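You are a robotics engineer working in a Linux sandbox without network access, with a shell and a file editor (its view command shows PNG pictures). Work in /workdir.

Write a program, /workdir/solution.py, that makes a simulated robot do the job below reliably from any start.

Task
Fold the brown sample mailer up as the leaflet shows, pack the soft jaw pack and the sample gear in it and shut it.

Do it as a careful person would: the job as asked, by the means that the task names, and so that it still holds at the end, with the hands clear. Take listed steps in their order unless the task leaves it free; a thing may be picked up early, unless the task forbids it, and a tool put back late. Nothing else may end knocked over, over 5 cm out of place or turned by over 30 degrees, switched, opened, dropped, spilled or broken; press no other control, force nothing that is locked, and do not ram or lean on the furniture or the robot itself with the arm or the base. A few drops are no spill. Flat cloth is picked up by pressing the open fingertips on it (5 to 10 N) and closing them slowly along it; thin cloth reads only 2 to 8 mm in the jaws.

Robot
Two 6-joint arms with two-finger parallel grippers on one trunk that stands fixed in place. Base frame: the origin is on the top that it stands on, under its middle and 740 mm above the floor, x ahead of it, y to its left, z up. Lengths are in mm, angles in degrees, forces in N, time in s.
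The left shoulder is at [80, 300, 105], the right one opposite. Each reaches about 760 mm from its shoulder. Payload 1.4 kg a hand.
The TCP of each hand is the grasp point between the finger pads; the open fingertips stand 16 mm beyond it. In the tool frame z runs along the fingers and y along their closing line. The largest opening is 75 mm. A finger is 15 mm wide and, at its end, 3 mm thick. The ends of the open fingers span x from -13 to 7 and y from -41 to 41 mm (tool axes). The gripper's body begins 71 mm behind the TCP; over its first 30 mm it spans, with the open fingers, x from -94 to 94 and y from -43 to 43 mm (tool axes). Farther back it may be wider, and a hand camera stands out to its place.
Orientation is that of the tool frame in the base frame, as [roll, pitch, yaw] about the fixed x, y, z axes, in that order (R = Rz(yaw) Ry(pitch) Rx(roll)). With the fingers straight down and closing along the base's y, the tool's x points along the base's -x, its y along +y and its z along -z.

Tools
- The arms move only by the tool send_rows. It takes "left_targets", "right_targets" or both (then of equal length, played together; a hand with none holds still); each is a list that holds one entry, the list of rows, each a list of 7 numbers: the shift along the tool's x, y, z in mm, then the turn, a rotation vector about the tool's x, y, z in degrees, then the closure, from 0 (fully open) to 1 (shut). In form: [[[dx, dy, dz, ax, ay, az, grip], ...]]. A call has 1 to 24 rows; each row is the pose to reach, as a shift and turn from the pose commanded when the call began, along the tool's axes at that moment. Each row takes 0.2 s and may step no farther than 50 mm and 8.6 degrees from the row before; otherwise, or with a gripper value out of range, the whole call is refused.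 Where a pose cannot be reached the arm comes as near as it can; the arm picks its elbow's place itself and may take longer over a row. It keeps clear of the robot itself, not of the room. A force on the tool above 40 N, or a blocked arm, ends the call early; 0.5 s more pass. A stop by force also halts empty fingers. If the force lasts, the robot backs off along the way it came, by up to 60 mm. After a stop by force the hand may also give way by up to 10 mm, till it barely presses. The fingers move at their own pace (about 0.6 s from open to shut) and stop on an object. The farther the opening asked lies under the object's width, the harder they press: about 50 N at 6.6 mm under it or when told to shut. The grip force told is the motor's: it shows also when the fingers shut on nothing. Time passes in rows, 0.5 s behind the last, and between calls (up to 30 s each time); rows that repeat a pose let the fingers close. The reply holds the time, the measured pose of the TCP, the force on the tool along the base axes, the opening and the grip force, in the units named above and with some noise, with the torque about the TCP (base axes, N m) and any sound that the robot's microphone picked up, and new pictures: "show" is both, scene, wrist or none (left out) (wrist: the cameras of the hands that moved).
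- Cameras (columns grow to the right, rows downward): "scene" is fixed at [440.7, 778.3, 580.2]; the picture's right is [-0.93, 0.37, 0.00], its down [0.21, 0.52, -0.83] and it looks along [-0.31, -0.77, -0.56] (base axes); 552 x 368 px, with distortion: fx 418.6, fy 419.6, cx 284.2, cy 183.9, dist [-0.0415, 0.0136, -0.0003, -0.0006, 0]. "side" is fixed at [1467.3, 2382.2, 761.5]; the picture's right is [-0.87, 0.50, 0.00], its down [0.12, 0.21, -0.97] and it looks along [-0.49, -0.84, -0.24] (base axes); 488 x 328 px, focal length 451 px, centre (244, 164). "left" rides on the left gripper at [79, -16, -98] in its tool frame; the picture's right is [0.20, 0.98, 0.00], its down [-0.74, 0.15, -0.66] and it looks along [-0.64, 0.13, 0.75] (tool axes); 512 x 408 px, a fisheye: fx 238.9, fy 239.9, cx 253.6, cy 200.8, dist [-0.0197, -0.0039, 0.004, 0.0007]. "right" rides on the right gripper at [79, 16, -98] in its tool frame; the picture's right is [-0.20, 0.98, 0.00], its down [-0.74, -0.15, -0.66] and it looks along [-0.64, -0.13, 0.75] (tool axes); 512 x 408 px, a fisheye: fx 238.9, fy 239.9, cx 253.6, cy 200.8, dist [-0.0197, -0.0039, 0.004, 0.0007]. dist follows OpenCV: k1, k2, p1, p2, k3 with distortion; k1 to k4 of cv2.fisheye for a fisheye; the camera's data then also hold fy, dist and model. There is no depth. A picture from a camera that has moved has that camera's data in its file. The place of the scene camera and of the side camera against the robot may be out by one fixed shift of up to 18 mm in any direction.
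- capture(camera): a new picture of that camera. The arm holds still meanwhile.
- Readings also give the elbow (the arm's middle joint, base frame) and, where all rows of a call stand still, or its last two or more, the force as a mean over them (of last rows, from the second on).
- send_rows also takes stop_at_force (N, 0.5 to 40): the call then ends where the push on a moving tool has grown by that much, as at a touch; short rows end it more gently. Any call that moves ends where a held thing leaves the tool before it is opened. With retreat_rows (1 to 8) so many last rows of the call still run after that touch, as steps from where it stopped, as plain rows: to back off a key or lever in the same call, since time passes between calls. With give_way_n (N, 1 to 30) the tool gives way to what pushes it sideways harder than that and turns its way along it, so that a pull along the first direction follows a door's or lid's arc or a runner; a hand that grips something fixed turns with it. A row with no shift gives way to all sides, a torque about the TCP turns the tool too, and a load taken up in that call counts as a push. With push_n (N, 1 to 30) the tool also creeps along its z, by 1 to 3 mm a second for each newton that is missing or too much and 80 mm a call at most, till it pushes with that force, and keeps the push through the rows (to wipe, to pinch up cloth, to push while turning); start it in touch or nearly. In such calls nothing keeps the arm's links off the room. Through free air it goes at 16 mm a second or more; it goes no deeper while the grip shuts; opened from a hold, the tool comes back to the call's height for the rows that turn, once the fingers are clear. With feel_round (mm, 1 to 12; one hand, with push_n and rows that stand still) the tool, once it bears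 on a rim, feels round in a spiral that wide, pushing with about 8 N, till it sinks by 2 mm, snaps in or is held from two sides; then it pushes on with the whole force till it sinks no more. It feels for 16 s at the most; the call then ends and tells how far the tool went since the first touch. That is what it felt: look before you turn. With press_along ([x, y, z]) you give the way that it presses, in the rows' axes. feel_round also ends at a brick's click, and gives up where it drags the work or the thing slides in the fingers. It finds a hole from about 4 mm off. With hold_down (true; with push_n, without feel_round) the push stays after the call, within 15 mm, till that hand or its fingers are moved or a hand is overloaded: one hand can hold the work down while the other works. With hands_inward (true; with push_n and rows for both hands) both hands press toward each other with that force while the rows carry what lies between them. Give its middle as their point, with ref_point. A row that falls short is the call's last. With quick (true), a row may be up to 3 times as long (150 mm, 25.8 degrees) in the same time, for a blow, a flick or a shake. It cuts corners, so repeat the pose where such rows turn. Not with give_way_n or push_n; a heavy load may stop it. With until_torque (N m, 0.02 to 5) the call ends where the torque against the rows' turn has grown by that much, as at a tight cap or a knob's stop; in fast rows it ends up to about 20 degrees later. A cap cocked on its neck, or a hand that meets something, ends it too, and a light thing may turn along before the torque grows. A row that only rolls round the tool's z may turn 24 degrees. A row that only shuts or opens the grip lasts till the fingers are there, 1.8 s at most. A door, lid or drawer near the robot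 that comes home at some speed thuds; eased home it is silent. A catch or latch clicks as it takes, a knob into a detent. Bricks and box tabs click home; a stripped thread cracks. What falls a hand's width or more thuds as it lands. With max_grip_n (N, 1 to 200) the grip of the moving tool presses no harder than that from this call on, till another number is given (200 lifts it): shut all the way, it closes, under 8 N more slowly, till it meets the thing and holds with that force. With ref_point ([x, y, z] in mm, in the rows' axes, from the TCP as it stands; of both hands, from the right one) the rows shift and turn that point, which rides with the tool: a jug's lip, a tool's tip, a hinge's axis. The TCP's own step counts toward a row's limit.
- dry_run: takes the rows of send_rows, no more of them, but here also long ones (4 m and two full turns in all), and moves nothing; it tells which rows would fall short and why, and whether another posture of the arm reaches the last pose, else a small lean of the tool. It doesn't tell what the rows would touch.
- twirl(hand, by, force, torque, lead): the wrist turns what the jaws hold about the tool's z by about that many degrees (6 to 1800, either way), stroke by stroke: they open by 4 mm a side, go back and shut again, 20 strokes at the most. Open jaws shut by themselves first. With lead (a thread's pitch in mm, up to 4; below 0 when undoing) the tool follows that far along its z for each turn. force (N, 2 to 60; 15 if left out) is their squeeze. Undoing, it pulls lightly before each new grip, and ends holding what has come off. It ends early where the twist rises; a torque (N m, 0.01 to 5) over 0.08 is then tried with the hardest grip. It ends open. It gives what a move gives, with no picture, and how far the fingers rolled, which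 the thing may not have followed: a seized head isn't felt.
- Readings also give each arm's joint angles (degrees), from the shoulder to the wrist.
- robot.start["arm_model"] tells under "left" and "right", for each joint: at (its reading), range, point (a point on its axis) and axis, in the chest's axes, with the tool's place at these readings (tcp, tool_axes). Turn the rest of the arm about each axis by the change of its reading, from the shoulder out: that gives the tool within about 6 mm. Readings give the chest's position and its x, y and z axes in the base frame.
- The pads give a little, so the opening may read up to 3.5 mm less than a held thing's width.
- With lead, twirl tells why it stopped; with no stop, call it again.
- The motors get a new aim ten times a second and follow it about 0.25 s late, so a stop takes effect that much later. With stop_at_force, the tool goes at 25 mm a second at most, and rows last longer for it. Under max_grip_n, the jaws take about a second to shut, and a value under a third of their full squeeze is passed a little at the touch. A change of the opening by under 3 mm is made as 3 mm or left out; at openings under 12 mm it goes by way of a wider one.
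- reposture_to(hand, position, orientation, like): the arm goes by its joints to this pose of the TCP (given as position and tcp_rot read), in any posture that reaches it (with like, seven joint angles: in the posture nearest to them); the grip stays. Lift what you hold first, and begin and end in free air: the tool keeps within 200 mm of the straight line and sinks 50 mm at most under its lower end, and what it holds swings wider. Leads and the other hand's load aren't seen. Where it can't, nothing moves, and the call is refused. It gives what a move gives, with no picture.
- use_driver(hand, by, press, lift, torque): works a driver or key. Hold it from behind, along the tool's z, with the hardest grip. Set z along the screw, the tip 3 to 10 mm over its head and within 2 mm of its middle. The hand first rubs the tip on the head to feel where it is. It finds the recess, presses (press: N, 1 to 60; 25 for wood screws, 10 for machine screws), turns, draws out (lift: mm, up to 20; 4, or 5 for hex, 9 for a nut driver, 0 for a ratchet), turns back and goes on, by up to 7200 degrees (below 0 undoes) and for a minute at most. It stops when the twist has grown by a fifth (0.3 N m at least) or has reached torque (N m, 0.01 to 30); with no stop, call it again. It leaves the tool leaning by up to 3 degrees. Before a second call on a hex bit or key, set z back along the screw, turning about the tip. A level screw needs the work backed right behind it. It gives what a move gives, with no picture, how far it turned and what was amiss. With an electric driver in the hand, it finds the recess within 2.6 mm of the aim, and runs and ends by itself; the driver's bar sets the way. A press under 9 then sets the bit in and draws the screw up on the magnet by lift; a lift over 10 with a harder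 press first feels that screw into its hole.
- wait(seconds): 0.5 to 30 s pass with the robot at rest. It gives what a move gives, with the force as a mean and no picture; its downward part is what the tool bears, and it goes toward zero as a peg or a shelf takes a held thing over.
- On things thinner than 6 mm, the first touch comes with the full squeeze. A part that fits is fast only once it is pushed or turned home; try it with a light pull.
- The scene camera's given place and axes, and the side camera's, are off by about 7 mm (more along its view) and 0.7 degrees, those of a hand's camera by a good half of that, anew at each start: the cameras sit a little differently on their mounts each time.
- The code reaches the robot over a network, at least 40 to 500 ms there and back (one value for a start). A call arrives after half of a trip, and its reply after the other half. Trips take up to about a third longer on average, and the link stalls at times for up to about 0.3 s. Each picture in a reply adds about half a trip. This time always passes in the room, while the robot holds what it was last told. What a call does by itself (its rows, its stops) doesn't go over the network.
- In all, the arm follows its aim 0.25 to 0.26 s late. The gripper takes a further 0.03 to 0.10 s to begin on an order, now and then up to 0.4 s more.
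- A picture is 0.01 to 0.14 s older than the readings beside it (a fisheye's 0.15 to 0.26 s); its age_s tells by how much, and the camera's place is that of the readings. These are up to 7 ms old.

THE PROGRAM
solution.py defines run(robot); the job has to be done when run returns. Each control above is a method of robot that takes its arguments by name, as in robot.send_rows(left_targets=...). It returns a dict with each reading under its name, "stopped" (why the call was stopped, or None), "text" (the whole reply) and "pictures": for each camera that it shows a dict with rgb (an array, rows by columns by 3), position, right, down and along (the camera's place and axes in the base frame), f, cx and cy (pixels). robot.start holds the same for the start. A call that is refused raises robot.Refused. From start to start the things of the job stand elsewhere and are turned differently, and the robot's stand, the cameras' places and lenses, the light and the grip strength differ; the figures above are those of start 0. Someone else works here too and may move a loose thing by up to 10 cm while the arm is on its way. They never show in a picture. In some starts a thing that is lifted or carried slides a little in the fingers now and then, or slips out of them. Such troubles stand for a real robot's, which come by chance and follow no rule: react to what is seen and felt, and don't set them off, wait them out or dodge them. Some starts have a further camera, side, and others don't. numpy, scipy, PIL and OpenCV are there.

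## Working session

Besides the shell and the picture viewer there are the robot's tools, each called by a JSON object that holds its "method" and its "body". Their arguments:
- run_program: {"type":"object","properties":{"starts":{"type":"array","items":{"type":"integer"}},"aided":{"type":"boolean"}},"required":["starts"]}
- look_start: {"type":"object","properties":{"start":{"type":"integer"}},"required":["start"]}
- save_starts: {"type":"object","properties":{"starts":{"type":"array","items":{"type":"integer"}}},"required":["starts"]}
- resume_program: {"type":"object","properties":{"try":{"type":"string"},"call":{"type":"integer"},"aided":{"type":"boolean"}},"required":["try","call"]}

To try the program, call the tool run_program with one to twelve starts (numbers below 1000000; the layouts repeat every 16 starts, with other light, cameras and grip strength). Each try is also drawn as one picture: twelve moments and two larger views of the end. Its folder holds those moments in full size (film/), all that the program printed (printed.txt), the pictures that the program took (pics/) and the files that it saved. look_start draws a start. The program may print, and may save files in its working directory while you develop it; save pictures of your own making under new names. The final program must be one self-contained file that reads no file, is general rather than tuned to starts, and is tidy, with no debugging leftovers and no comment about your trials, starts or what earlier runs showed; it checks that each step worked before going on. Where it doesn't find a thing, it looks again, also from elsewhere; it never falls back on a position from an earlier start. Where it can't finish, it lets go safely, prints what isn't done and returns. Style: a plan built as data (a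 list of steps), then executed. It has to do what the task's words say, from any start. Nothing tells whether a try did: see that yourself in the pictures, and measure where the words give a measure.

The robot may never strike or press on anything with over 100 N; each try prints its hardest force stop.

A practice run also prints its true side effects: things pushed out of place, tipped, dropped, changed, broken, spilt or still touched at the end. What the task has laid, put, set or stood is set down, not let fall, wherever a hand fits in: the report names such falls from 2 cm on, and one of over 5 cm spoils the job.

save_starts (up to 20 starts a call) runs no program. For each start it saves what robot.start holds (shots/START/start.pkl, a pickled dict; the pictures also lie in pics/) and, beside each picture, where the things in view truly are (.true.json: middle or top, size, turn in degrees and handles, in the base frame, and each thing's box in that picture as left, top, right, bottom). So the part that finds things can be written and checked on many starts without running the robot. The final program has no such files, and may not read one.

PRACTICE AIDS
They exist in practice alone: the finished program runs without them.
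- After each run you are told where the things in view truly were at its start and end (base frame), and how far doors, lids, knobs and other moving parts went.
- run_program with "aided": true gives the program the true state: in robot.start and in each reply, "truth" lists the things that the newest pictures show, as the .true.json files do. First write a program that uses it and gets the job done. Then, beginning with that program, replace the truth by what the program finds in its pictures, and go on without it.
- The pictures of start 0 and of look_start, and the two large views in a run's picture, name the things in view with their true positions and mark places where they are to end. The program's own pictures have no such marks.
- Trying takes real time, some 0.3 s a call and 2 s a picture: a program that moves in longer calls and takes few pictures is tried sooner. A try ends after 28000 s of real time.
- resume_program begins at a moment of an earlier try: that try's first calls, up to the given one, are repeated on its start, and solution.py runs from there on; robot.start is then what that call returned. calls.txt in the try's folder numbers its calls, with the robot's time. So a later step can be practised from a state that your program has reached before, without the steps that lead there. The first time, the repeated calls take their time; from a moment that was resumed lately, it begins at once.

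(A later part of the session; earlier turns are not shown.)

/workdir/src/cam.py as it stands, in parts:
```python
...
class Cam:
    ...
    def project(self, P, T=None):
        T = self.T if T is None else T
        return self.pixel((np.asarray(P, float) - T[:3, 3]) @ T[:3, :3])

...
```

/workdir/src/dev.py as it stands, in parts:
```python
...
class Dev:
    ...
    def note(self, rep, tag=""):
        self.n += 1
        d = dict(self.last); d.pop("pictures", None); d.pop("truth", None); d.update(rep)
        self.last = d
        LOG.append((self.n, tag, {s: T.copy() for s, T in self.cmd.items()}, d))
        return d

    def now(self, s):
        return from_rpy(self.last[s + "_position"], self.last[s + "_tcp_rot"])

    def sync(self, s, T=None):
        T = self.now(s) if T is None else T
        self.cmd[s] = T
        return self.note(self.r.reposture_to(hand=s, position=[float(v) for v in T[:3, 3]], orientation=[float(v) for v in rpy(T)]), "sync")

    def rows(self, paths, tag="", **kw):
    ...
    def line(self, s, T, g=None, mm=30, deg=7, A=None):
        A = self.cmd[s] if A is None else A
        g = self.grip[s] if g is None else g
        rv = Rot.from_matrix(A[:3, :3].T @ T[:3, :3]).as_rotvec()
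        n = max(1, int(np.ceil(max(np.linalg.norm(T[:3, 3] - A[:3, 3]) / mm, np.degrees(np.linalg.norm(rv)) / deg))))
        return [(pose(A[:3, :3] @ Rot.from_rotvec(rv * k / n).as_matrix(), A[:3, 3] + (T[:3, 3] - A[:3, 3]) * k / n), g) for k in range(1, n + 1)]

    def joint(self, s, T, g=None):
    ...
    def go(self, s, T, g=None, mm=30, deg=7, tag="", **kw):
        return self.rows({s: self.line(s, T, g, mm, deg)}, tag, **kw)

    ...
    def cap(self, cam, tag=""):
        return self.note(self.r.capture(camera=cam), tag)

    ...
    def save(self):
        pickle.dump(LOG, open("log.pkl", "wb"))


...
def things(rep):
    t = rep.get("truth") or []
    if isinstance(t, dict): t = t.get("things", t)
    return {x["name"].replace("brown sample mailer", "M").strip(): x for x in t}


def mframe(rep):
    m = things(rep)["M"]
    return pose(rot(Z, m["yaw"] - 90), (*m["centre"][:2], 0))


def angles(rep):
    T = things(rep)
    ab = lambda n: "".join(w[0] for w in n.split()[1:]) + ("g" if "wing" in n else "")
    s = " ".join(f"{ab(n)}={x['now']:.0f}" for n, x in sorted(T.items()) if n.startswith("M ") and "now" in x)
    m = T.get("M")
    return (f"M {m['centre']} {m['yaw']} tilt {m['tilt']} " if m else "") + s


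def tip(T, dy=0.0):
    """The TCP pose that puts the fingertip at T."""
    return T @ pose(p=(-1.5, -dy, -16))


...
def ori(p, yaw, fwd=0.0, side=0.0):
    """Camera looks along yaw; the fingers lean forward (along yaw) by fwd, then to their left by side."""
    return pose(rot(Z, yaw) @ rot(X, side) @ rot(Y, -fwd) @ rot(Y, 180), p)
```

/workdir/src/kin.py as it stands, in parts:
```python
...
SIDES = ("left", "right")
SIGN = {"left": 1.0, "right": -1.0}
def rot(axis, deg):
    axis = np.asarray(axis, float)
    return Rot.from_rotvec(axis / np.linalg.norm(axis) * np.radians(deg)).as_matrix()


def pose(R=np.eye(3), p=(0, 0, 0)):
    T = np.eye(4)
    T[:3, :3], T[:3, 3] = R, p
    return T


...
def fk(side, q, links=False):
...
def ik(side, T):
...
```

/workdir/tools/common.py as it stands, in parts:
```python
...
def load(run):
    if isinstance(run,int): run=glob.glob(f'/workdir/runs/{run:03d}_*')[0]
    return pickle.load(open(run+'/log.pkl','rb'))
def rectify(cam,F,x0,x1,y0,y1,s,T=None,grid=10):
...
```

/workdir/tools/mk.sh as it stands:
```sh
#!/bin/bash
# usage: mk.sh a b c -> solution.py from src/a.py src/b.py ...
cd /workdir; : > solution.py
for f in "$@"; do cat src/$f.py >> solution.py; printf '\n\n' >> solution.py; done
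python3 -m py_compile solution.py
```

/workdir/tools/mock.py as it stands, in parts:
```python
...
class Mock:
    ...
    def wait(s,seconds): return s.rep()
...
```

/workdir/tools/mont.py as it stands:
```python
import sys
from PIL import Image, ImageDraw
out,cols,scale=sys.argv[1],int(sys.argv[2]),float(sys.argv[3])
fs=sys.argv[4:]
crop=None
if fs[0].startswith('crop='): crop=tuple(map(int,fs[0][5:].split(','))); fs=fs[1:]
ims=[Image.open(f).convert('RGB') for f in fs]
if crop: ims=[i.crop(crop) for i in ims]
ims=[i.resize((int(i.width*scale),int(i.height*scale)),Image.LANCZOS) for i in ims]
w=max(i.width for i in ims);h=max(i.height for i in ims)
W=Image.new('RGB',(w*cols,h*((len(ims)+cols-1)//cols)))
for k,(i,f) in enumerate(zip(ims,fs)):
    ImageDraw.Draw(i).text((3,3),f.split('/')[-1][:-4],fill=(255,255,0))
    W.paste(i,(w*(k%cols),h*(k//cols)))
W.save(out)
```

View /workdir/pics/m.png

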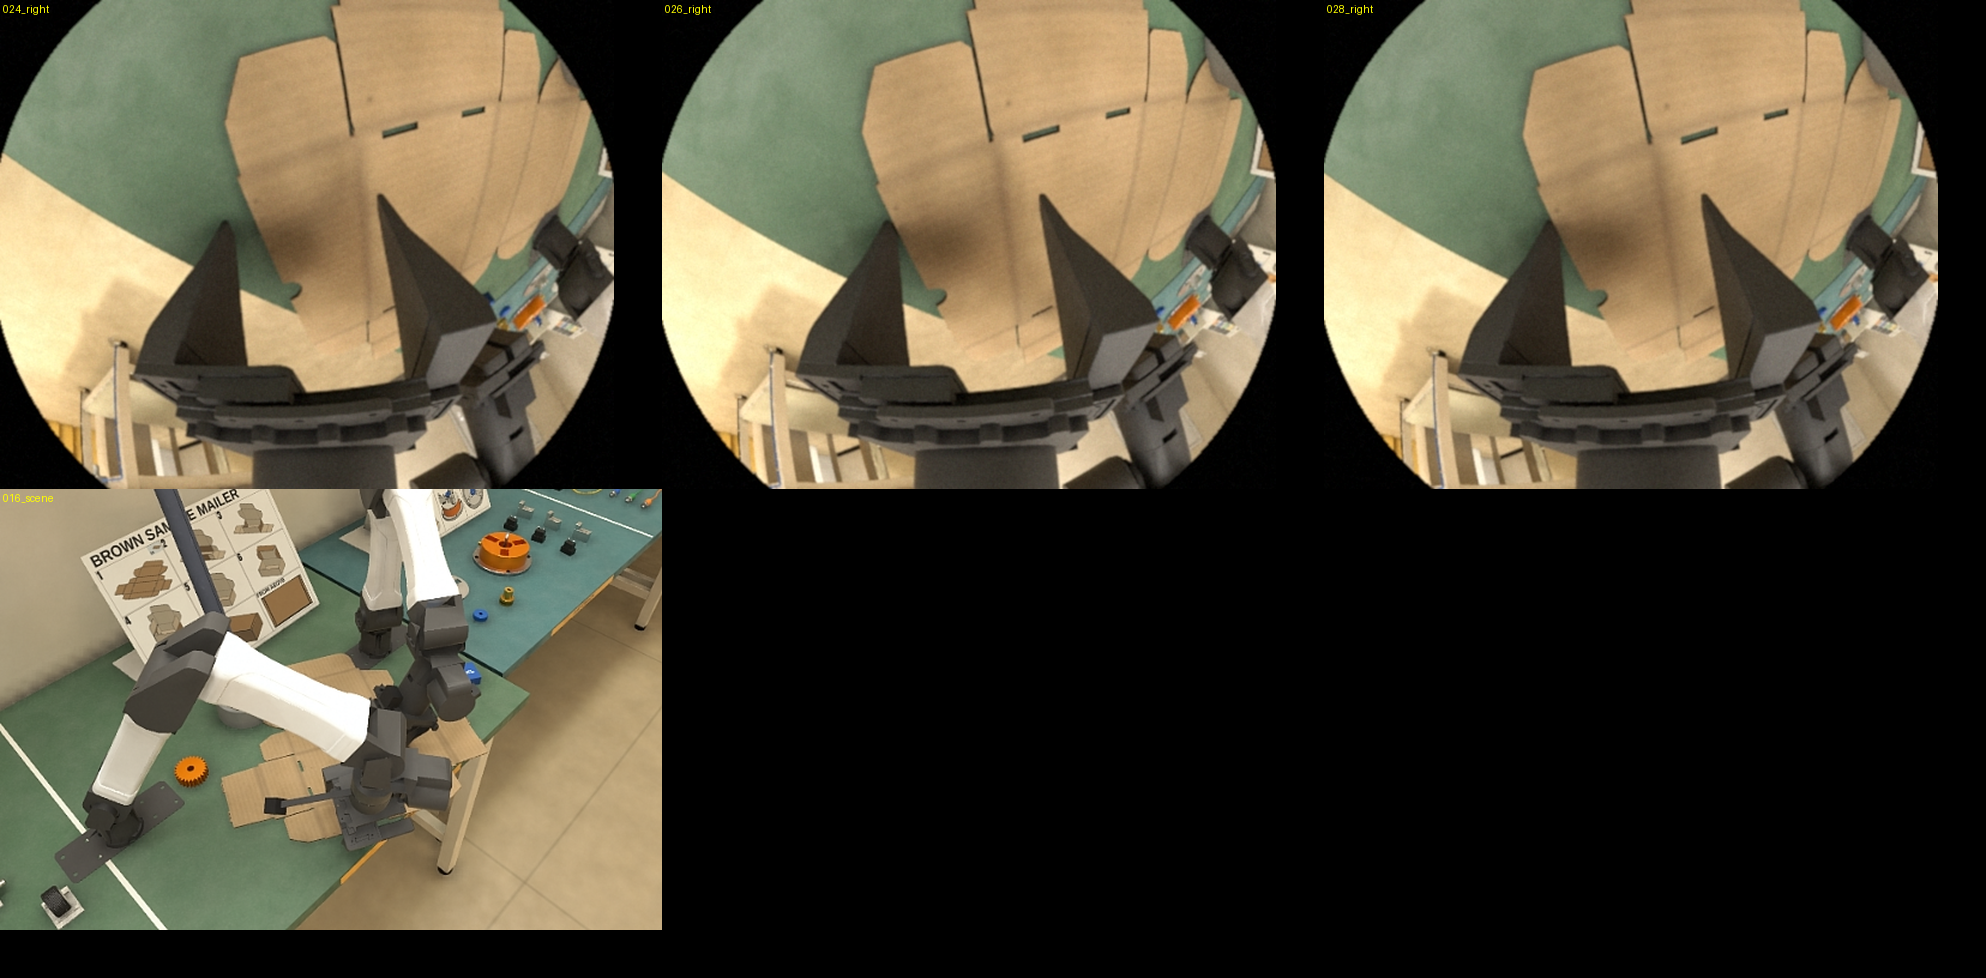

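```bash
cd /workdir; cat >> src/kin.py <<'EOF'


def jacobian(side, q, p=None):
    """Shift (mm) and turn (rad) of the point p (the TCP if None) per radian of each joint."""
    s = SIGN[side]
    T, P = fk(side, q, True)
    p = T[:3, 3] if p is None else p
    axes = [-s * Z, P[0][:3, 1], P[1][:3, 1], P[2][:3, 1], -s * P[3][:3, 0], -s * P[4][:3, 2]]
    points = [np.array([60, 300 * s, 0])] + [F[:3, 3] for F in P]
    return np.array([np.r_[np.cross(a, p - o), a] for a, o in zip(axes, points)]).T
EOF
python3 - <<'EOF'
exec(open('/workdir/tools/common.py').read())
np.set_printoptions(precision=2)
L=load(5)
for s in SIDES:
  A=[];B=[]
  for n,tag,cmd,d in L[3:]:
    q=np.delete(d[s+'_joint angles'],2);dq=np.radians(q-ik(s,cmd[s]));J=jacobian(s,q)
    tau=J[:3].T@np.array(d[s+'_contact_force'])/1000+J[3:].T@np.array(d[s+'_torque'])
    A.append(dq);B.append(tau)
    if n in(5,9,13,20,26): print(s,n,np.degrees(dq),tau)
  A=np.array(A);B=np.array(B);print((A*B).sum(0)/(A*A).sum(0))
L=load(2);A=[];B=[]
for n,tag,cmd,d in L[3:]:
  for s in SIDES:
    q=np.delete(d[s+'_joint angles'],2);dq=np.radians(q-ik(s,cmd[s]));J=jacobian(s,q)
    tau=J[:3].T@np.array(d[s+'_contact_force'])/1000+J[3:].T@np.array(d[s+'_torque'])
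    A.append(dq);B.append(tau)
A=np.array(A);B=np.array(B);print((A*B).sum(0)/(A*A).sum(0),np.degrees(np.abs(A).max(0)))
EOF
```

```text
left 5 [ 0.16 -0.5   0.1  -0.07  0.32  0.41] [-0.18 -0.21 -0.32 -0.11  0.06 -0.02]
left 9 [ 0.06 -0.96 -0.57  1.05  0.32  0.41] [-0.11 -1.14 -0.88  0.19 -0.04  0.05]
left 13 [-0.04 -2.15 -2.02  3.7   0.12  0.61] [-0.53 -3.47 -2.94  0.27  0.02  0.03]
left 20 [-0.04 -2.15 -2.02  3.6   0.02  0.61] [-0.5  -3.26 -2.87  0.19 -0.06  0.08]
left 26 [-0.04 -2.15 -2.02  3.6   0.02  0.61] [-0.29 -3.44 -2.78  0.43 -0.22  0.14]
[175.56  87.79  82.46   4.86   2.31   6.87]
right 5 [ 0.11  0.08 -0.6   0.44  0.18  0.33] [ 0.06  0.05 -0.11 -0.15 -0.02 -0.02]
right 9 [ 0.21 -0.26 -0.78  0.87  0.18  0.33] [ 0.07 -0.8  -0.04  0.52  0.04  0.05]
right 13 [ 0.11 -0.46 -1.18  1.37  0.18  0.33] [-0.41 -1.41 -1.    0.07  0.08  0.04]
right 20 [-0.92 -0.48 -1.16  0.25  2.28 -0.78] [-0.85 -1.24 -0.91  0.03  0.4  -0.04]
right 26 [-0.    0.36  0.2  -0.22  0.58 -0.18] [-0.06 -0.07 -0.12 -0.1   0.05 -0.04]
[56.65 75.95 49.1  -5.18 11.18  4.99]
[ 27.82   0.53  11.38  -4.61 -10.06   2.62] [0.31 0.73 1.01 0.72 0.4  0.65]
```

```bash
cd /workdir
cat >> src/dev.py <<'EOF'


KP = np.array([80, 80, 80, 10, 10, 10.0])


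def loaded(s, T, F, p=None):
    q = ik(s, T)
    p = (T @ (1.5, 0, 16, 1))[:3] if p is None else p
    return fk(s, q + np.degrees(jacobian(s, q, p)[:3].T @ np.asarray(F, float) / 1000 / KP))


def tipof(T, dy=0.0):
    return (T @ (1.5, dy, 16, 1))[:3]
EOF
cat > src/e2.py <<'EOF'
def run(robot):
    d = Dev(robot)
    M = mframe(robot.start); Mi = np.linalg.inv(M)
    def st(tag):
        print(tag, (Mi @ np.r_[tipof(d.now("right"), -37.5), 1])[:3], "F", np.array(d.last["right_contact_force"]) @ M[:3, :3], "L", (Mi @ np.r_[tipof(d.now("left")), 1])[:3], angles(d.last)[:100])
    try:
        for s in SIDES: d.sync(s)
        L = lambda z: M @ tip(ori((-10, 85, z), -90, 25))
        def R(x, z, F=(0, 0, 0), side=22):
            T = M @ tip(ori((x, -70, z), 90, 5, side), -37.5)
            return loaded("right", T, M[:3, :3] @ F, tipof(T, -37.5))
        d.rows({"left": d.joint("left", L(60), 1), "right": d.joint("right", R(130, 60), 0)})
        d.rows({"left": d.line("left", L(15), 1), "right": d.line("right", R(130, 15), 0)})
        d.rows({"left": d.line("left", loaded("left", L(3), (0, 0, -15)), mm=6), "right": d.line("right", R(130, 0, (0, 0, -3)), mm=6)})
        z0 = (Mi @ np.r_[tipof(d.now("right"), -37.5), 1])[2]; st("touch")
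        for x, f in ((118, 0), (118, 2), (118, 4), (118, 5)):
            d.go("right", R(x, z0, (-f, 0, 0)), mm=4, show="wrist"); st(f)
        for a in (3, 6, 10, 20, 30, 45, 60, 75, 90, 105):
            c, s = np.cos(np.radians(a)), np.sin(np.radians(a))
            f = 5 * max(0, 1 - a / 60)
            d.go("right", R(57 + 61 * c if a < 45 else 57 + 3 + 35 * c / s, z0 + 61 * s if a < 45 else z0 + 35, (-f, 0, 0)), mm=3, show="wrist"); st(a)
        d.cap("left"); d.cap("scene")
        d.go("right", R(115, 35), mm=8, show="wrist"); st("rel")
        d.note(robot.wait(seconds=10))
        d.cap("right"); st("later")
    finally:
        d.save()
EOF
tools/mk.sh kin dev e2; python3 tools/mock.py 12
```

```text
mock done 24 calls 24 s
```

{"method": "run_program", "body": {"starts": [12], "aided": true}}

```text
start 12: the program ran to its end; ended at 43 s after 24 calls; force stops 0; side effects: sample box is still touched; picture: runs/006_start12/film.png
truly, at the start (base frame, mm): brown sample mailer middle [242.0, 49.0, 2.0], turned 63.0 degrees; soft jaw pack middle [238.0, 337.0, 10.0], turned 59.0 degrees; brown sample mailer inside top [239.0, 51.0, 3.0], turned 63.0 degrees; sample gear middle [55.0, -159.0, 9.0], turned -108.0 degrees; brown sample mailer right inner wall middle [330.0, 225.0, 2.0], turned to 0.0 degrees (shut 90.0, open 0.0); brown sample mailer right wall top middle [315.0, 195.0, 2.0], turned to 0.0 degrees (shut 90.0, open 0.0); brown sample mailer right outer wall middle [300.0, 165.0, 2.0], turned to -0.0 degrees (shut 90.0, open 0.0); brown sample mailer right front ear middle [372.0, 118.0, 2.0], turned to -0.0 degrees (shut 90.0, open 0.0); thumb nut middle [265.0, -438.0, 7.0], turned 90.0 degrees; brown sample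 mailer right back ear middle [219.0, 195.0, 2.0], turned to 0.0 degrees (shut 90.0, open 0.0); thumb nut middle [200.0, -438.0, 7.0], turned 90.0 degrees; brown sample mailer left front ear middle [265.0, -96.0, 2.0], turned to -0.0 degrees (shut 90.0, open 0.0); brown sample mailer right lid wing middle [136.0, 224.0, 2.0], turned to 0.0 degrees (shut 90.0, open 0.0); saddle clamp middle [205.0, -518.0, 8.0], turned 97.0 degrees; brown sample mailer front wall middle [320.0, 10.0, 2.0], turned to 0.0 degrees (shut 90.0, open 0.0); brown sample mailer left inner wall middle [155.0, -126.0, 2.0], turned to 0.0 degrees (shut 90.0, open 0.0)
truly, at the end (base frame, mm): brown sample mailer middle [236.0, 50.0, 2.0], turned 60.0 degrees; soft jaw pack middle [238.0, 337.0, 10.0], turned 59.0 degrees; brown sample mailer inside top [232.0, 52.0, 3.0], turned 60.0 degrees; sample gear middle [55.0, -159.0, 9.0], turned -108.0 degrees; brown sample mailer right outer wall middle [301.0, 162.0, 2.0], turned to 0.1 degrees (shut 90.0, open 0.0); brown sample mailer right wall top middle [318.0, 191.0, 2.0], turned to -0.0 degrees (shut 90.0, open 0.0); brown sample mailer right back ear middle [222.0, 197.0, 2.0], turned to 0.1 degrees (shut 90.0, open 0.0); brown sample mailer left front ear middle [250.0, -96.0, 2.0], turned to -0.0 degrees (shut 90.0, open 0.0); brown sample mailer front wall middle [311.0, 7.0, 2.0], turned to 0.0 degrees (shut 90.0, open 0.0); brown sample mailer right inner wall middle [334.0, 220.0, 2.0], turned to -0.0 degrees (shut 90.0, open 0.0); brown sample mailer right front ear middle [370.0, 111.0, 2.0], turned to 0.1 degrees (shut 90.0, open 0.0); brown sample mailer back wall middle [160.0, 94.0, 2.0], turned to 0.0 degrees (shut 90.0, open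 0.0); brown sample mailer left outer wall middle [171.0, -61.0, 2.0], turned to -0.0 degrees (shut 90.0, open 0.0); brown sample mailer left wall top middle [154.0, -90.0, 2.0], turned to -0.0 degrees (shut 90.0, open 0.0); brown sample mailer right lid wing middle [141.0, 232.0, 2.0], turned to 0.1 degrees (shut 90.0, open 0.0); brown sample mailer left inner wall middle [137.0, -119.0, 2.0], turned to -0.0 degrees (shut 90.0, open 0.0)
truly, parts that move: brown sample mailer right inner wall turns from 90 (shut) to 0 (open) degrees: 0 at the start, 0 to 0 on the way, -0 at the end; brown sample mailer right wall top turns from 90 (shut) to 0 (open) degrees: 0 at the start, 0 to 0 on the way, -0 at the end; brown sample mailer right outer wall turns from 90 (shut) to 0 (open) degrees: -0 at the start, -0 to 0.1 on the way, 0.1 at the end; brown sample mailer right front ear turns from 90 (shut) to 0 (open) degrees: -0 at the start, -0 to 0.1 on the way, 0.1 at the end; brown sample mailer right back ear turns from 90 (shut) to 0 (open) degrees: 0 at the start, 0 to 0.1 on the way, 0.1 at the end; brown sample mailer left front ear turns from 90 (shut) to 0 (open) degrees: -0 at the start, -0 to -0 on the way, -0 at the end; brown sample mailer right lid wing turns from 90 (shut) to 0 (open) degrees: 0 at the start, 0 to 0.1 on the way, 0.1 at the end; brown sample mailer front wall turns from 90 (shut) to 0 (open) degrees: 0 at the start, 0 to 0 on the way, 0 at the end
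-0 lwt=-0 rbe=0 rfe=0 riw=-0 rlwg=0 row
2 [114.3 -70.6   2.6] F [ 0.4 -0.2 -0.1] L [-16.7  88.5   4.6] M [242.0, 49.0, 2.0] 63.0 tilt 0 bw=0 fw=0 lfe=-0 liw=-0 low=-0 lwt=-0 rbe=0 rfe=0 riw=-0 rlwg=0 row
4 [109.  -74.6   3.3] F [3.  0.2 0.5] L [-16.8  88.    4.6] M [239.0, 50.0, 2.0] 62.0 tilt 0 bw=0 fw=0 lfe=-0 liw=-0 low=-0 lwt=-0 rbe=0 rfe=0 riw=-0 rlwg=0 row
5 [103.2 -75.3   3.5] F [ 1.7 -0.7 -0.3] L [-17.   87.7   4.6] M [236.0, 50.0, 2.0] 60.0 tilt 0 bw=0 fw=0 lfe=-0 liw=-0 low=0 lwt=-0 rbe=0 rfe=0 riw=-0 rlwg=0 row=
3 [ 99.2 -77.7   6.4] F [-1.4 -2.8 -0.9] L [-17.   87.6   4.6] M [236.0, 50.0, 2.0] 60.0 tilt 0 bw=0 fw=-0 lfe=-0 liw=-0 low=0 lwt=-0 rbe=0 rfe=0 riw=-0 rlwg=0 row
6 [ 94.2 -77.5   8.1] F [ 0.4  0.6 -1.1] L [-17.   87.6   4.5] M [236.0, 50.0, 2.0] 60.0 tilt 0 bw=0 fw=0 lfe=-0 liw=-0 low=0 lwt=-0 rbe=0 rfe=0 riw=-0 rlwg=0 row=
10 [ 95.1 -77.5  12.6] F [0.2 1.1 0.5] L [-17.   87.6   4.5] M [236.0, 50.0, 2.0] 60.0 tilt 0 bw=0 fw=0 lfe=-0 liw=-0 low=0 lwt=-0 rbe=0 rfe=0 riw=-0 rlwg=0 row=
20 [ 95.5 -75.9  22.2] F [ 1.   1.3 -1.2] L [-17.   87.5   4.5] M [236.0, 50.0, 2.0] 60.0 tilt 0 bw=0 fw=0 lfe=-0 liw=-0 low=-0 lwt=-0 rbe=0 rfe=0 riw=-0 rlwg=0 row
30 [ 95.8 -74.4  30.8] F [ 0.4  0.4 -1.2] L [-17.   87.5   4.5] M [236.0, 50.0, 2.0] 60.0 tilt 0 bw=0 fw=0 lfe=-0 liw=-0 low=-0 lwt=-0 rbe=0 rfe=0 riw=-0 rlwg=0 row
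45 [ 88.3 -72.   36.2] F [ 0.   0.1 -0.2] L [-17.   87.5   4.5] M [236.0, 50.0, 2.0] 60.0 tilt 0 bw=0 fw=0 lfe=-0 liw=-0 low=-0 lwt=-0 rbe=0 rfe=0 riw=-0 rlwg=0 row
60 [ 80.  -70.7  35.1] F [0.7 1.6 0.1] L [-17.   87.5   4.5] M [236.0, 50.0, 2.0] 60.0 tilt 0 bw=0 fw=0 lfe=-0 liw=-0 low=-0 lwt=-0 rbe=0 rfe=0 riw=-0 rlwg=0 row
75 [ 70.  -70.5  35.8] F [ 0.6  0.2 -0.1] L [-17.   87.5   4.5] M [236.0, 50.0, 2.0] 60.0 tilt 0 bw=0 fw=0 lfe=-0 liw=-0 low=-0 lwt=-0 rbe=0 rfe=0 riw=-0 rlwg=0 row
90 [ 60.3 -70.4  35.6] F [0.4 0.9 0.1] L [-17.   87.5   4.5] M [236.0, 50.0, 2.0] 60.0 tilt 0 bw=0 fw=0 lbe=-0 lfe=-0 liw=-0 low=-0 lwt=-0 rbe=0 rfe=0 riw=-0 row
105 [ 50.8 -70.1  35.6] F [0.6 1.1 0. ] L [-17.   87.5   4.5] M [236.0, 50.0, 2.0] 60.0 tilt 0 bw=0 fw=0 lbe=-0 lfe=-0 liw=-0 low=-0 lwt=-0 rbe=0 rfe=0 riw=-0 row
rel [113.1 -70.3  35.9] F [-1.2  0.2  0.5] L [-17.   87.5   4.5] M [236.0, 50.0, 2.0] 60.0 tilt 0 bw=0 fw=0 lfe=-0 liw=-0 low=-0 lwt=-0 rbe=0 rfe=0 riw=-0 rlwg=0 row
later [113.2 -70.   36. ] F [-1.3 -0.2 -1.1] L [-17.   87.5   4.5] M [236.0, 50.0, 2.0] 60.0 tilt 0 bw=0 fw=0 lfe=-0 liw=-0 low=-0 lwt=-0 rbe=0 rfe=0 riw=-0 rlwg=0 row
```

```bash
cd /workdir; cat > src/e4.py <<'EOF'
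def run(robot):
    d = Dev(robot)
    M = mframe(robot.start); Mi = np.linalg.inv(M)
    def st(tag):
        w = d.last["right_gripper_width"]; T = Mi @ d.now("right")
        A = things(d.last)
        print(tag, tipof(T, w / 2), tipof(T, -w / 2), "w", w, "gf", d.last["right_grasp_force"], "F", np.array(d.last["right_contact_force"]) @ M[:3, :3], A.get("M", {}).get("centre"), "fw", A.get("M front wall", {}).get("now"))
    try:
        for s in SIDES: d.sync(s)
        def R(x, z, side, w, F=(0, 0, 0)):
            T = M @ tip(ori((x, -30, z), 90, 0, side), w / 2)
            return loaded("right", T, M[:3, :3] @ F, tipof(T, w / 2))
        d.rows({"left": d.joint("left", M @ tip(ori((80, 170, 60), -90, 35)), 0), "right": d.joint("right", R(50, 60, 2.3, 75), 0)})
        d.go("right", R(50, 12, 2.3, 75), show="wrist"); st("hover")
        for top in (15, 30, 45):
            d.go("right", R(50, 3, 2.3, 75, (0, 0, -10)), mm=5, show="wrist"); st("touch")
            p = tipof(Mi @ d.now("right"), 37.5)
            d.rows({"right": [(R(p[0], p[2], 2.3, 68, (0, 0, -10)), 0.4)] * 6}, max_grip_n=5, show="wrist"); st("pinch")
            w = d.last["right_gripper_width"]
            for a in range(5, top + 1, 5):
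                d.go("right", R(p[0], p[2], 2.3 - a, w, (0, 0, -10)), deg=2.5); 
                if a in (5, 15, 30, 45): d.cap("left"); st(a)
            d.rows({"right": [(d.cmd["right"], 0)] * 4}); d.cap("left"); st("open")
            d.go("right", R(50, 60, 2.3, 75)); d.cap("left"); st("free")
            if things(d.last).get("M front wall", {}).get("now", 0) > 3: break
            d.go("right", R(50, 12, 2.3, 75))
        d.note(robot.wait(seconds=10))
        d.cap("left"); st("later")
    finally:
        d.save()
EOF
tools/mk.sh kin dev e4; python3 tools/mock.py 3
```

```text
mock done 54 calls 41 scall 5: {'hands': (13, 'fp', 'motor')}
call 17: {'hands': (13, 'fp', 'motor')}
call 33: {'hands': (13, 'fp', 'motor')}
call 45: {'right floor': (10, 'plate')}
call 46: {'right floor': (4, 'plate')}
call 48: {'right floor': (4, 'plate')}
```

{"method": "run_program", "body": {"starts": [3], "aided": true}}

```text
start 3: the program ran to its end; ended at 60 s after 54 calls; force stops 0; side effects: none; picture: runs/007_start3/film.png
truly, at the start (base frame, mm): brown sample mailer middle [214.0, -4.0, 2.0], turned 85.0 degrees; soft jaw pack middle [326.0, 276.0, 10.0], turned 1.0 degrees; brown sample mailer inside top [210.0, -4.0, 3.0], turned 85.0 degrees; sample gear middle [291.0, -317.0, 9.0], turned 124.0 degrees; brown sample mailer right inner wall middle [232.0, 191.0, 2.0], turned to 0.0 degrees (shut 90.0, open 0.0); brown sample mailer left front ear middle [288.0, -131.0, 2.0], turned to -0.0 degrees (shut 90.0, open 0.0); thumb nut middle [315.0, -488.0, 7.0], turned 90.0 degrees; brown sample mailer right front ear middle [310.0, 107.0, 2.0], turned to -0.0 degrees (shut 90.0, open 0.0); brown sample mailer right wall top middle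 [229.0, 158.0, 2.0], turned to 0.0 degrees (shut 90.0, open 0.0); brown sample mailer left inner wall middle [196.0, -199.0, 2.0], turned to 0.0 degrees (shut 90.0, open 0.0); thumb nut middle [250.0, -488.0, 7.0], turned 90.0 degrees; brown sample mailer left wall top middle [199.0, -166.0, 2.0], turned to 0.0 degrees (shut 90.0, open 0.0); brown sample mailer right outer wall middle [226.0, 124.0, 2.0], turned to -0.0 degrees (shut 90.0, open 0.0); brown sample mailer left outer wall middle [202.0, -132.0, 2.0], turned to -0.0 degrees (shut 90.0, open 0.0); knurled work stop middle [210.0, 485.0, 7.0], turned 90.0 degrees; ribbed hand grip middle [165.0, -479.0, 24.0], turned 90.0 degrees
truly, at the end (base frame, mm): brown sample mailer middle [195.0, -3.0, 2.0], turned 84.0 degrees; soft jaw pack middle [326.0, 276.0, 10.0], turned 1.0 degrees; brown sample mailer inside top [191.0, -3.0, 3.0], turned 84.0 degrees; sample gear middle [291.0, -317.0, 9.0], turned 124.0 degrees; brown sample mailer front wall middle [281.0, -12.0, 2.0], turned to 0.2 degrees (shut 90.0, open 0.0); brown sample mailer right front ear middle [292.0, 108.0, 2.0], turned to 0.0 degrees (shut 90.0, open 0.0); brown sample mailer left front ear middle [268.0, -131.0, 2.0], turned to 0.3 degrees (shut 90.0, open 0.0); brown sample mailer right inner wall middle [215.0, 192.0, 2.0], turned to -0.0 degrees (shut 90.0, open 0.0); brown sample mailer right wall top middle [211.0, 159.0, 2.0], turned to -0.0 degrees (shut 90.0, open 0.0); brown sample mailer right outer wall middle [208.0, 125.0, 2.0], turned to 0.0 degrees (shut 90.0, open 0.0); brown sample mailer left outer wall middle [181.0, -131.0, 2.0], turned to 0.0 degrees (shut 90.0, open 0.0); brown sample mailer left wall top middle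 [178.0, -165.0, 2.0], turned to 0.0 degrees (shut 90.0, open 0.0); brown sample mailer back wall middle [108.0, 6.0, 2.0], turned to -0.0 degrees (shut 90.0, open 0.0); brown sample mailer right back ear middle [122.0, 125.0, 2.0], turned to 0.4 degrees (shut 90.0, open 0.0); brown sample mailer left inner wall middle [175.0, -198.0, 2.0], turned to -0.0 degrees (shut 90.0, open 0.0); brown sample mailer left back ear middle [97.0, -114.0, 2.0], turned to 0.2 degrees (shut 90.0, open 0.0)
truly, parts that move: brown sample mailer right inner wall turns from 90 (shut) to 0 (open) degrees: 0 at the start, 0 to 0 on the way, -0 at the end; brown sample mailer left front ear turns from 90 (shut) to 0 (open) degrees: -0 at the start, -0 to 0.3 on the way, 0.3 at the end; brown sample mailer right front ear turns from 90 (shut) to 0 (open) degrees: -0 at the start, -0 to 0.1 on the way, 0 at the end; brown sample mailer right wall top turns from 90 (shut) to 0 (open) degrees: 0 at the start, 0 to 0 on the way, -0 at the end; brown sample mailer left inner wall turns from 90 (shut) to 0 (open) degrees: 0 at the start, 0 to 0 on the way, -0 at the end; brown sample mailer left wall top turns from 90 (shut) to 0 (open) degrees: 0 at the start, 0 to 0 on the way, 0 at the end; brown sample mailer right outer wall turns from 90 (shut) to 0 (open) degrees: -0 at the start, -0 to 0.3 on the way, 0 at the end; brown sample mailer left outer wall turns from 90 (shut) to 0 (open) degrees: -0 at the start, -0 to 0.2 on the way, 0 at the end
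hover [ 50.  -29.2  13.7] [124.9 -29.3  10.9] w 75.0 gf 0.3 F [ 0.  -0.3  0.8] [214.0, -4.0, 2.0] fw 0.0
touch [ 50.9 -28.1   5.3] [125.9 -28.3   2.5] w 75.0 gf 0.0 F [-0.4 -1.  10.8] [214.0, -4.0, 2.0] fw 0.0
pinch [ 55.9 -29.2   4.9] [108.8 -29.4   2.3] w 52.9 gf 0.1 F [-2.5 -1.2  8.5] [217.0, -4.0, 2.0] fw 0.1
5 [ 56.4 -29.    4.1] [100.3 -28.9   5.9] w 43.9 gf 0.0 F [0.7 1.2 9. ] [218.0, -5.0, 2.0] fw 0.1
15 [ 56.4 -29.5   2.6] [ 99.1 -29.4  12.2] w 43.7 gf 0.1 F [0.8 1.2 7.9] [218.0, -5.0, 2.0] fw 0.1
open [ 51.8 -28.9   2.7] [123.5 -28.7  22.4] w 74.3 gf 0.0 F [1.5 1.  8.8] [216.0, -4.0, 2.0] fw 0.4
free [ 48.5 -30.1  60.5] [123.2 -30.2  57.7] w 74.8 gf 0.0 F [-1.2 -0.9 -0.9] [214.0, -4.0, 2.0] fw 0.4
touch [ 50.6 -27.7   5. ] [125.4 -27.9   2.6] w 74.8 gf 0.5 F [ 0.3  0.8 12.6] [214.0, -4.0, 2.0] fw 0.4
pinch [ 57.1 -28.1   4.5] [101.4 -28.1   2.1] w 44.4 gf 1.1 F [-1.6 -0.6 10.2] [218.0, -4.0, 2.0] fw 0.0
5 [ 55.1 -27.7   3.5] [ 99.3 -27.6   6.1] w 44.2 gf 0.1 F [0.5 1.4 9.8] [218.0, -4.0, 2.0] fw 0.0
15 [ 55.5 -28.5   2.4] [ 98.2 -28.3  12.4] w 43.9 gf 0.0 F [ 1.7 -0.1  7.9] [218.0, -4.0, 2.0] fw 0.0
30 [ 56.3 -29.1   1. ] [ 94.7 -29.4  21.9] w 43.7 gf 0.0 F [2.7 1.7 6.1] [218.0, -4.0, 2.0] fw 0.1
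open [ 49.2 -27.9   0.9] [113.5 -28.4  38.2] w 74.3 gf 0.1 F [2.7 0.3 7.9] [213.0, -3.0, 2.0] fw 0.3
free [ 49.1 -30.5  59.8] [123.9 -30.5  57.2] w 74.8 gf 0.0 F [-0.4 -0.8 -0.6] [208.0, -4.0, 2.0] fw 0.3
touch [ 50.7 -28.2   5. ] [125.6 -28.2   2.6] w 75.0 gf 0.2 F [-0.6 -0.8 11.8] [208.0, -4.0, 2.0] fw 0.3
pinch [ 55.7 -28.2   4.9] [105.7 -28.1   2.3] w 50.1 gf 0.8 F [ 0.   0.7 11.1] [211.0, -4.0, 2.0] fw 0.1
5 [ 56.5 -28.3   3.7] [100.6 -28.2   6.2] w 44.2 gf 0.1 F [0.9 1.6 9.4] [212.0, -4.0, 2.0] fw 0.0
15 [ 57.2 -28.9   2.5] [ 99.9 -28.7  12.5] w 43.9 gf 0.1 F [0.6 0.1 8.3] [212.0, -4.0, 2.0] fw 0.0
30 [ 57.5 -29.2   0.4] [ 96.1 -29.5  21. ] w 43.7 gf 0.0 F [3.4 0.9 5.7] [211.0, -4.0, 2.0] fw 0.1
45 [ 54.4 -28.9  -0.4] [ 87.  -29.5  28.7] w 43.7 gf 0.0 F [ 4.2 -0.5  4.8] [206.0, -3.0, 2.0] fw 0.1
open [ 51.9 -28.8  -0.7] [104.4 -29.9  51.6] w 74.1 gf 0.0 F [3.4 1.5 8.3] [204.0, -2.0, 2.0] fw 0.2
free [ 50.2 -30.   60.2] [125.  -30.1  57.8] w 74.8 gf 0.1 F [1.9 2.5 1.4] [195.0, -3.0, 2.0] fw 0.2
later [ 49.8 -29.8  13.1] [124.6 -29.9  10.7] w 74.8 gf 0.0 F [-0.4  0.4  0.1] [195.0, -3.0, 2.0] fw 0.2
```

```bash
cd /workdir; P=runs/007_start3/pics; python3 tools/mont.py pics/m.png 4 1.0 $(ls $P/*_right.png | sed -n '2,4p') $(ls $P/*_left.png | sed -n '2p')
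```

```text
(no output)
```

View /workdir/pics/m.png

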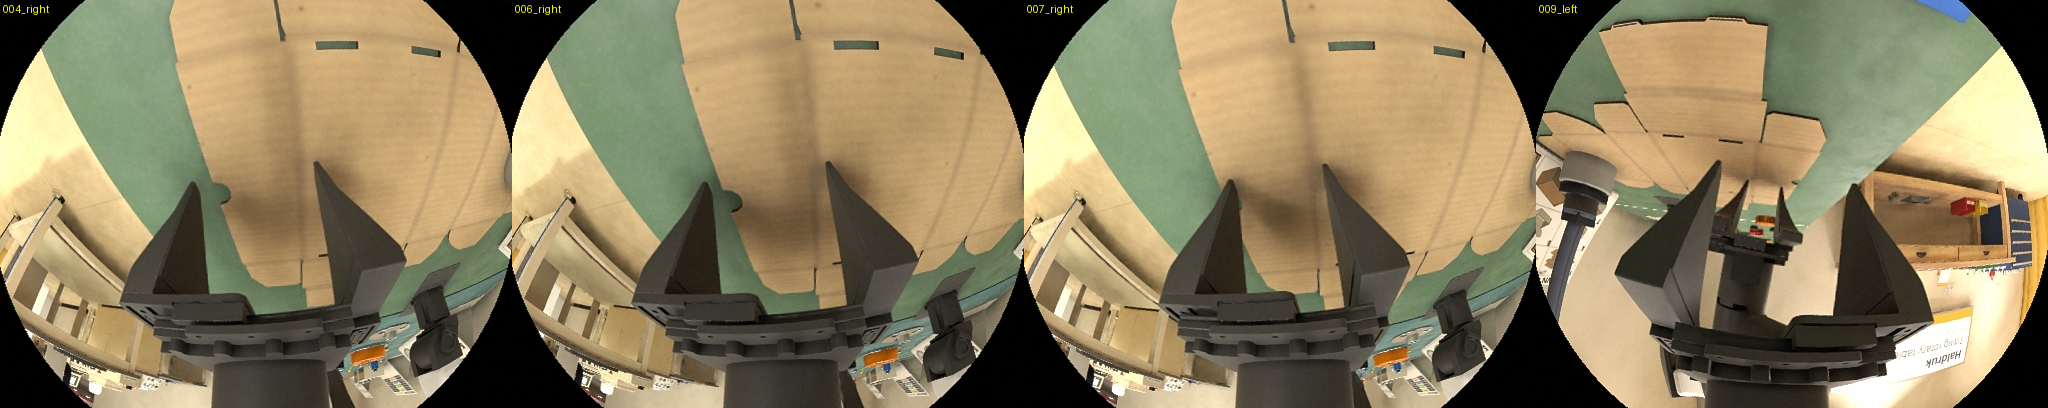

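```bash
cd /workdir
cat > /tmp/ba.py <<'EOF'
exec(open('/workdir/tools/common.py').read())
from scipy.optimize import least_squares
from scipy.ndimage import map_coordinates, gaussian_filter
# half outline (y>0), counter-clockwise, free edges only; each chain a list of vertices
CH=[[(118,11),(118,95)],[(115.5,97),(114,124),(101,149),(62,149),(59.5,146),(59.5,100)],
 [(58,100),(58,159.5),(54,159.5)],[(53.5,168),(52.5,225.7),(40,225.7)],[(40,228),(20,228)],[(20,225.7),(0,225.7)],
 [(-118,88),(-122,103),(-134,118),(-150,131),(-168,140),(-205,140),(-221,89)],[(-229,84),(-262,84),(-272,81),(-280,73),(-284,62),(-284,0)],
 [(18,92),(18,96.5),(42,96.5),(42,92),(18,92)]]
def chains(CH):
    out=[]
    for i,c in enumerate(CH):
        c=np.array(c,float)
        for mx in ((1,-1) if i in(1,2,3,4,5,8) else (1,)):
            for my in(1,-1): out.append((i,mx,my))
    return out
def samples(CH):
    S=[]
    for i,mx,my in chains(CH):
        c=np.array(CH[i],float)
        for k in range(len(c)-1):
            l=np.linalg.norm(c[k+1]-c[k]);n=max(1,int(l/3))
            if l<5: continue
            for t in (np.arange(n)+.5)/n:
                if 1.5<t*l<l-1.5: S.append((i,k,t,mx,my))
    return S
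S=samples(CH)
off=np.cumsum([0]+[len(c) for c in CH]);V0=np.vstack(CH).astype(float)
ia=np.array([off[i]+k for i,k,*_ in S]);tt=np.array([s[2] for s in S])[:,None];mm=np.array([s[3:] for s in S])
def pts(V):
    P=(V[ia]*(1-tt)+V[ia+1]*tt)*mm; d=V[ia+1]-V[ia]; N=np.c_[d[:,1],-d[:,0]]*mm; N/=np.linalg.norm(N,axis=1)[:,None]
    return np.c_[P,np.full(len(P),3.)],np.c_[N,np.zeros(len(P))]
def feat(c):
    r=c.rgb.astype(float);return r[...,0]-0.5*r[...,1]
def search(c,T,P,N,rng):
    uv=c.project(P,T);t=c.project(P+np.cross(N,Z),T)-uv;n=np.c_[t[:,1],-t[:,0]];n/=np.linalg.norm(n,axis=1)[:,None];n*=np.sign(((c.project(P+N,T)-uv)*n).sum(1))[:,None]
    s=np.arange(-rng-2,rng+2.01,.5);g=uv[:,None]+n[:,None]*s[:,None]
    f=map_coordinates(c.F,[g[...,1],g[...,0]],order=1);dk=map_coordinates(c.D,[g[...,1],g[...,0]],order=1,cval=1)
    gr=(f[:,:-4]-f[:,4:]);gr[dk[:,2:-2]>.01]=0;j=gr[:,1:-1].argmax(1)+1;r=np.arange(len(j))
    a,b,cc=gr[r,j-1],gr[r,j],gr[r,j+1];sub=np.clip(.5*(a-cc)/np.minimum(a-2*b+cc,-1e-6),-.5,.5)
    return uv+n*(s[2:-2][j]+sub*.5)[:,None],n,(b>18)&(a>0)&(cc>0)
def upd(T,x): return T@pose(Rot.from_rotvec(x[3:]/200).as_matrix(),x[:3])
cams=[]
for run,M,sel in((2,pose(rot(Z,16.2),(209.2,88.2,0)),lambda n,t:t=='look'),(7,pose(rot(Z,-5),(214,-4,0)),lambda n,t:n in(4,9))):
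  for n,tag,cmd,d in load(run):
    if sel(n,tag) and d.get('pictures'):
        c=Cam(list(d['pictures'].values())[0]);c.F=gaussian_filter(feat(c),.5)
        dark=(cv2.GaussianBlur(c.rgb,(5,5),0).max(2)<85).astype(np.uint8);c.D=cv2.dilate(cv2.morphologyEx(dark,cv2.MORPH_OPEN,np.ones((5,5))),np.ones((9,9))).astype(float)
        c.T0=c.T=np.linalg.inv(M)@c.T;cams.append(c)
P,N=pts(V0)
for c in cams:
    for rng in(25,18,12,8,5,3):
        m,n,ok=search(c,c.T,P,N,rng)
        r=least_squares(lambda x:np.r_[((c.project(P,upd(c.T,x))-m)*n).sum(1)[ok],x*.1],np.zeros(6),loss='cauchy',f_scale=rng/4);c.T=upd(c.T,r.x)
    c.good=(np.abs(r.fun[:-6])<1.5).mean()
    print(ok.sum(),round(c.good,2),c.T[:3,3]-c.T0[:3,3],np.degrees(Rot.from_matrix(c.T[:3,:3]@c.T0[:3,:3].T).as_rotvec()))
cams=[c for c in cams if c.good>.6];V=V0.copy()
for it in range(4):
    P,N=pts(V);Ms=[search(c,c.T,P,N,3 if it<2 else 2) for c in cams]
    def res(x):
        W=V+x[:V.size].reshape(-1,2);P,_=pts(W)
        return np.concatenate([((c.project(P,upd(c.T,x[V.size+6*i:][:6]))-m)*n).sum(1)[ok] for i,(c,(m,n,ok)) in enumerate(zip(cams,Ms))]+[(W-V0).ravel()*.15,[50*(W[off[5],1]-225.7),50*(W[off[5]+1,1]-225.7)]])
    r=least_squares(res,np.zeros(V.size+6*len(cams)),loss='cauchy',f_scale=.5,max_nfev=15);V=V+r.x[:V.size].reshape(-1,2)
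    for i,c in enumerate(cams): c.T=upd(c.T,r.x[V.size+6*i:][:6])
    print(np.median(np.abs(r.fun)))
for i in range(len(CH)): print(V[off[i]:off[i+1]].round(1).tolist())
ims=[]
for c in (cams[1],cams[-1]):
    im=rectify(c,pose(p=(0,0,3)),-300,130,-240,240,2,grid=0)
    for p in pts(V)[0]: cv2.circle(im,(int((p[0]+300)*2),int((p[1]+240)*2)),1,(0,0,255),-1)
    ims.append(im)
cv2.imwrite('/workdir/pics/m.png',np.hstack(ims))
EOF
time python3 /tmp/ba.py
```

```text
408 0.98 [-5.1 -4.   0. ] [-0.7  0.6 -0.9]
432 0.94 [-2.6 -5.9 -0.5] [-0.8  0.6 -0.3]
331 0.96 [-1.4 -2.  -2. ] [-0.2 -0.   0.7]
395 0.98 [-3.6 -2.2 -0.5] [-1.1  0.4 -0.7]
394 0.99 [-5.8 -7.4 -0.4] [-1.   0.4 -0.7]
458 0.96 [4.7 5.9 3.4] [ 1.7 -0.3  1.4]
293 0.87 [9.4 7.1 4.6] [ 2.  -0.9  0.6]
450 0.9 [4.2 6.6 3.7] [ 1.5 -1.   1. ]
268 0.92 [-6.9 -2.5  8.6] [ 1.2 -3.8  2. ]
0.11850649119285264
0.10755709501809466
0.10744434331537502
0.10776628187656714
[[117.9, 11.0], [117.9, 95.0]]
[[115.7, 97.0], [114.1, 122.7], [99.9, 147.7], [62.0, 147.7], [60.8, 145.8], [60.4, 99.7]]
[[57.2, 99.8], [58.2, 159.4], [54.0, 159.5]]
[[53.9, 168.0], [51.1, 225.4], [40.0, 226.0]]
[[40.0, 227.1], [20.1, 226.7]]
[[20.0, 225.7], [-0.0, 225.7]]
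[[-120.9, 87.6], [-123.6, 101.0], [-133.6, 115.1], [-150.9, 129.4], [-167.1, 139.2], [-203.1, 139.2], [-221.1, 89.1]]
[[-229.0, 82.7], [-261.7, 82.5], [-271.5, 79.8], [-280.2, 70.9], [-282.8, 61.0], [-284.0, -0.0]]
[[18.0, 92.0], [17.9, 94.3], [41.9, 94.2], [42.0, 89.5], [18.0, 89.6]]
real	0m9.208s
user	0m16.703s
sys	0m0.249s
```

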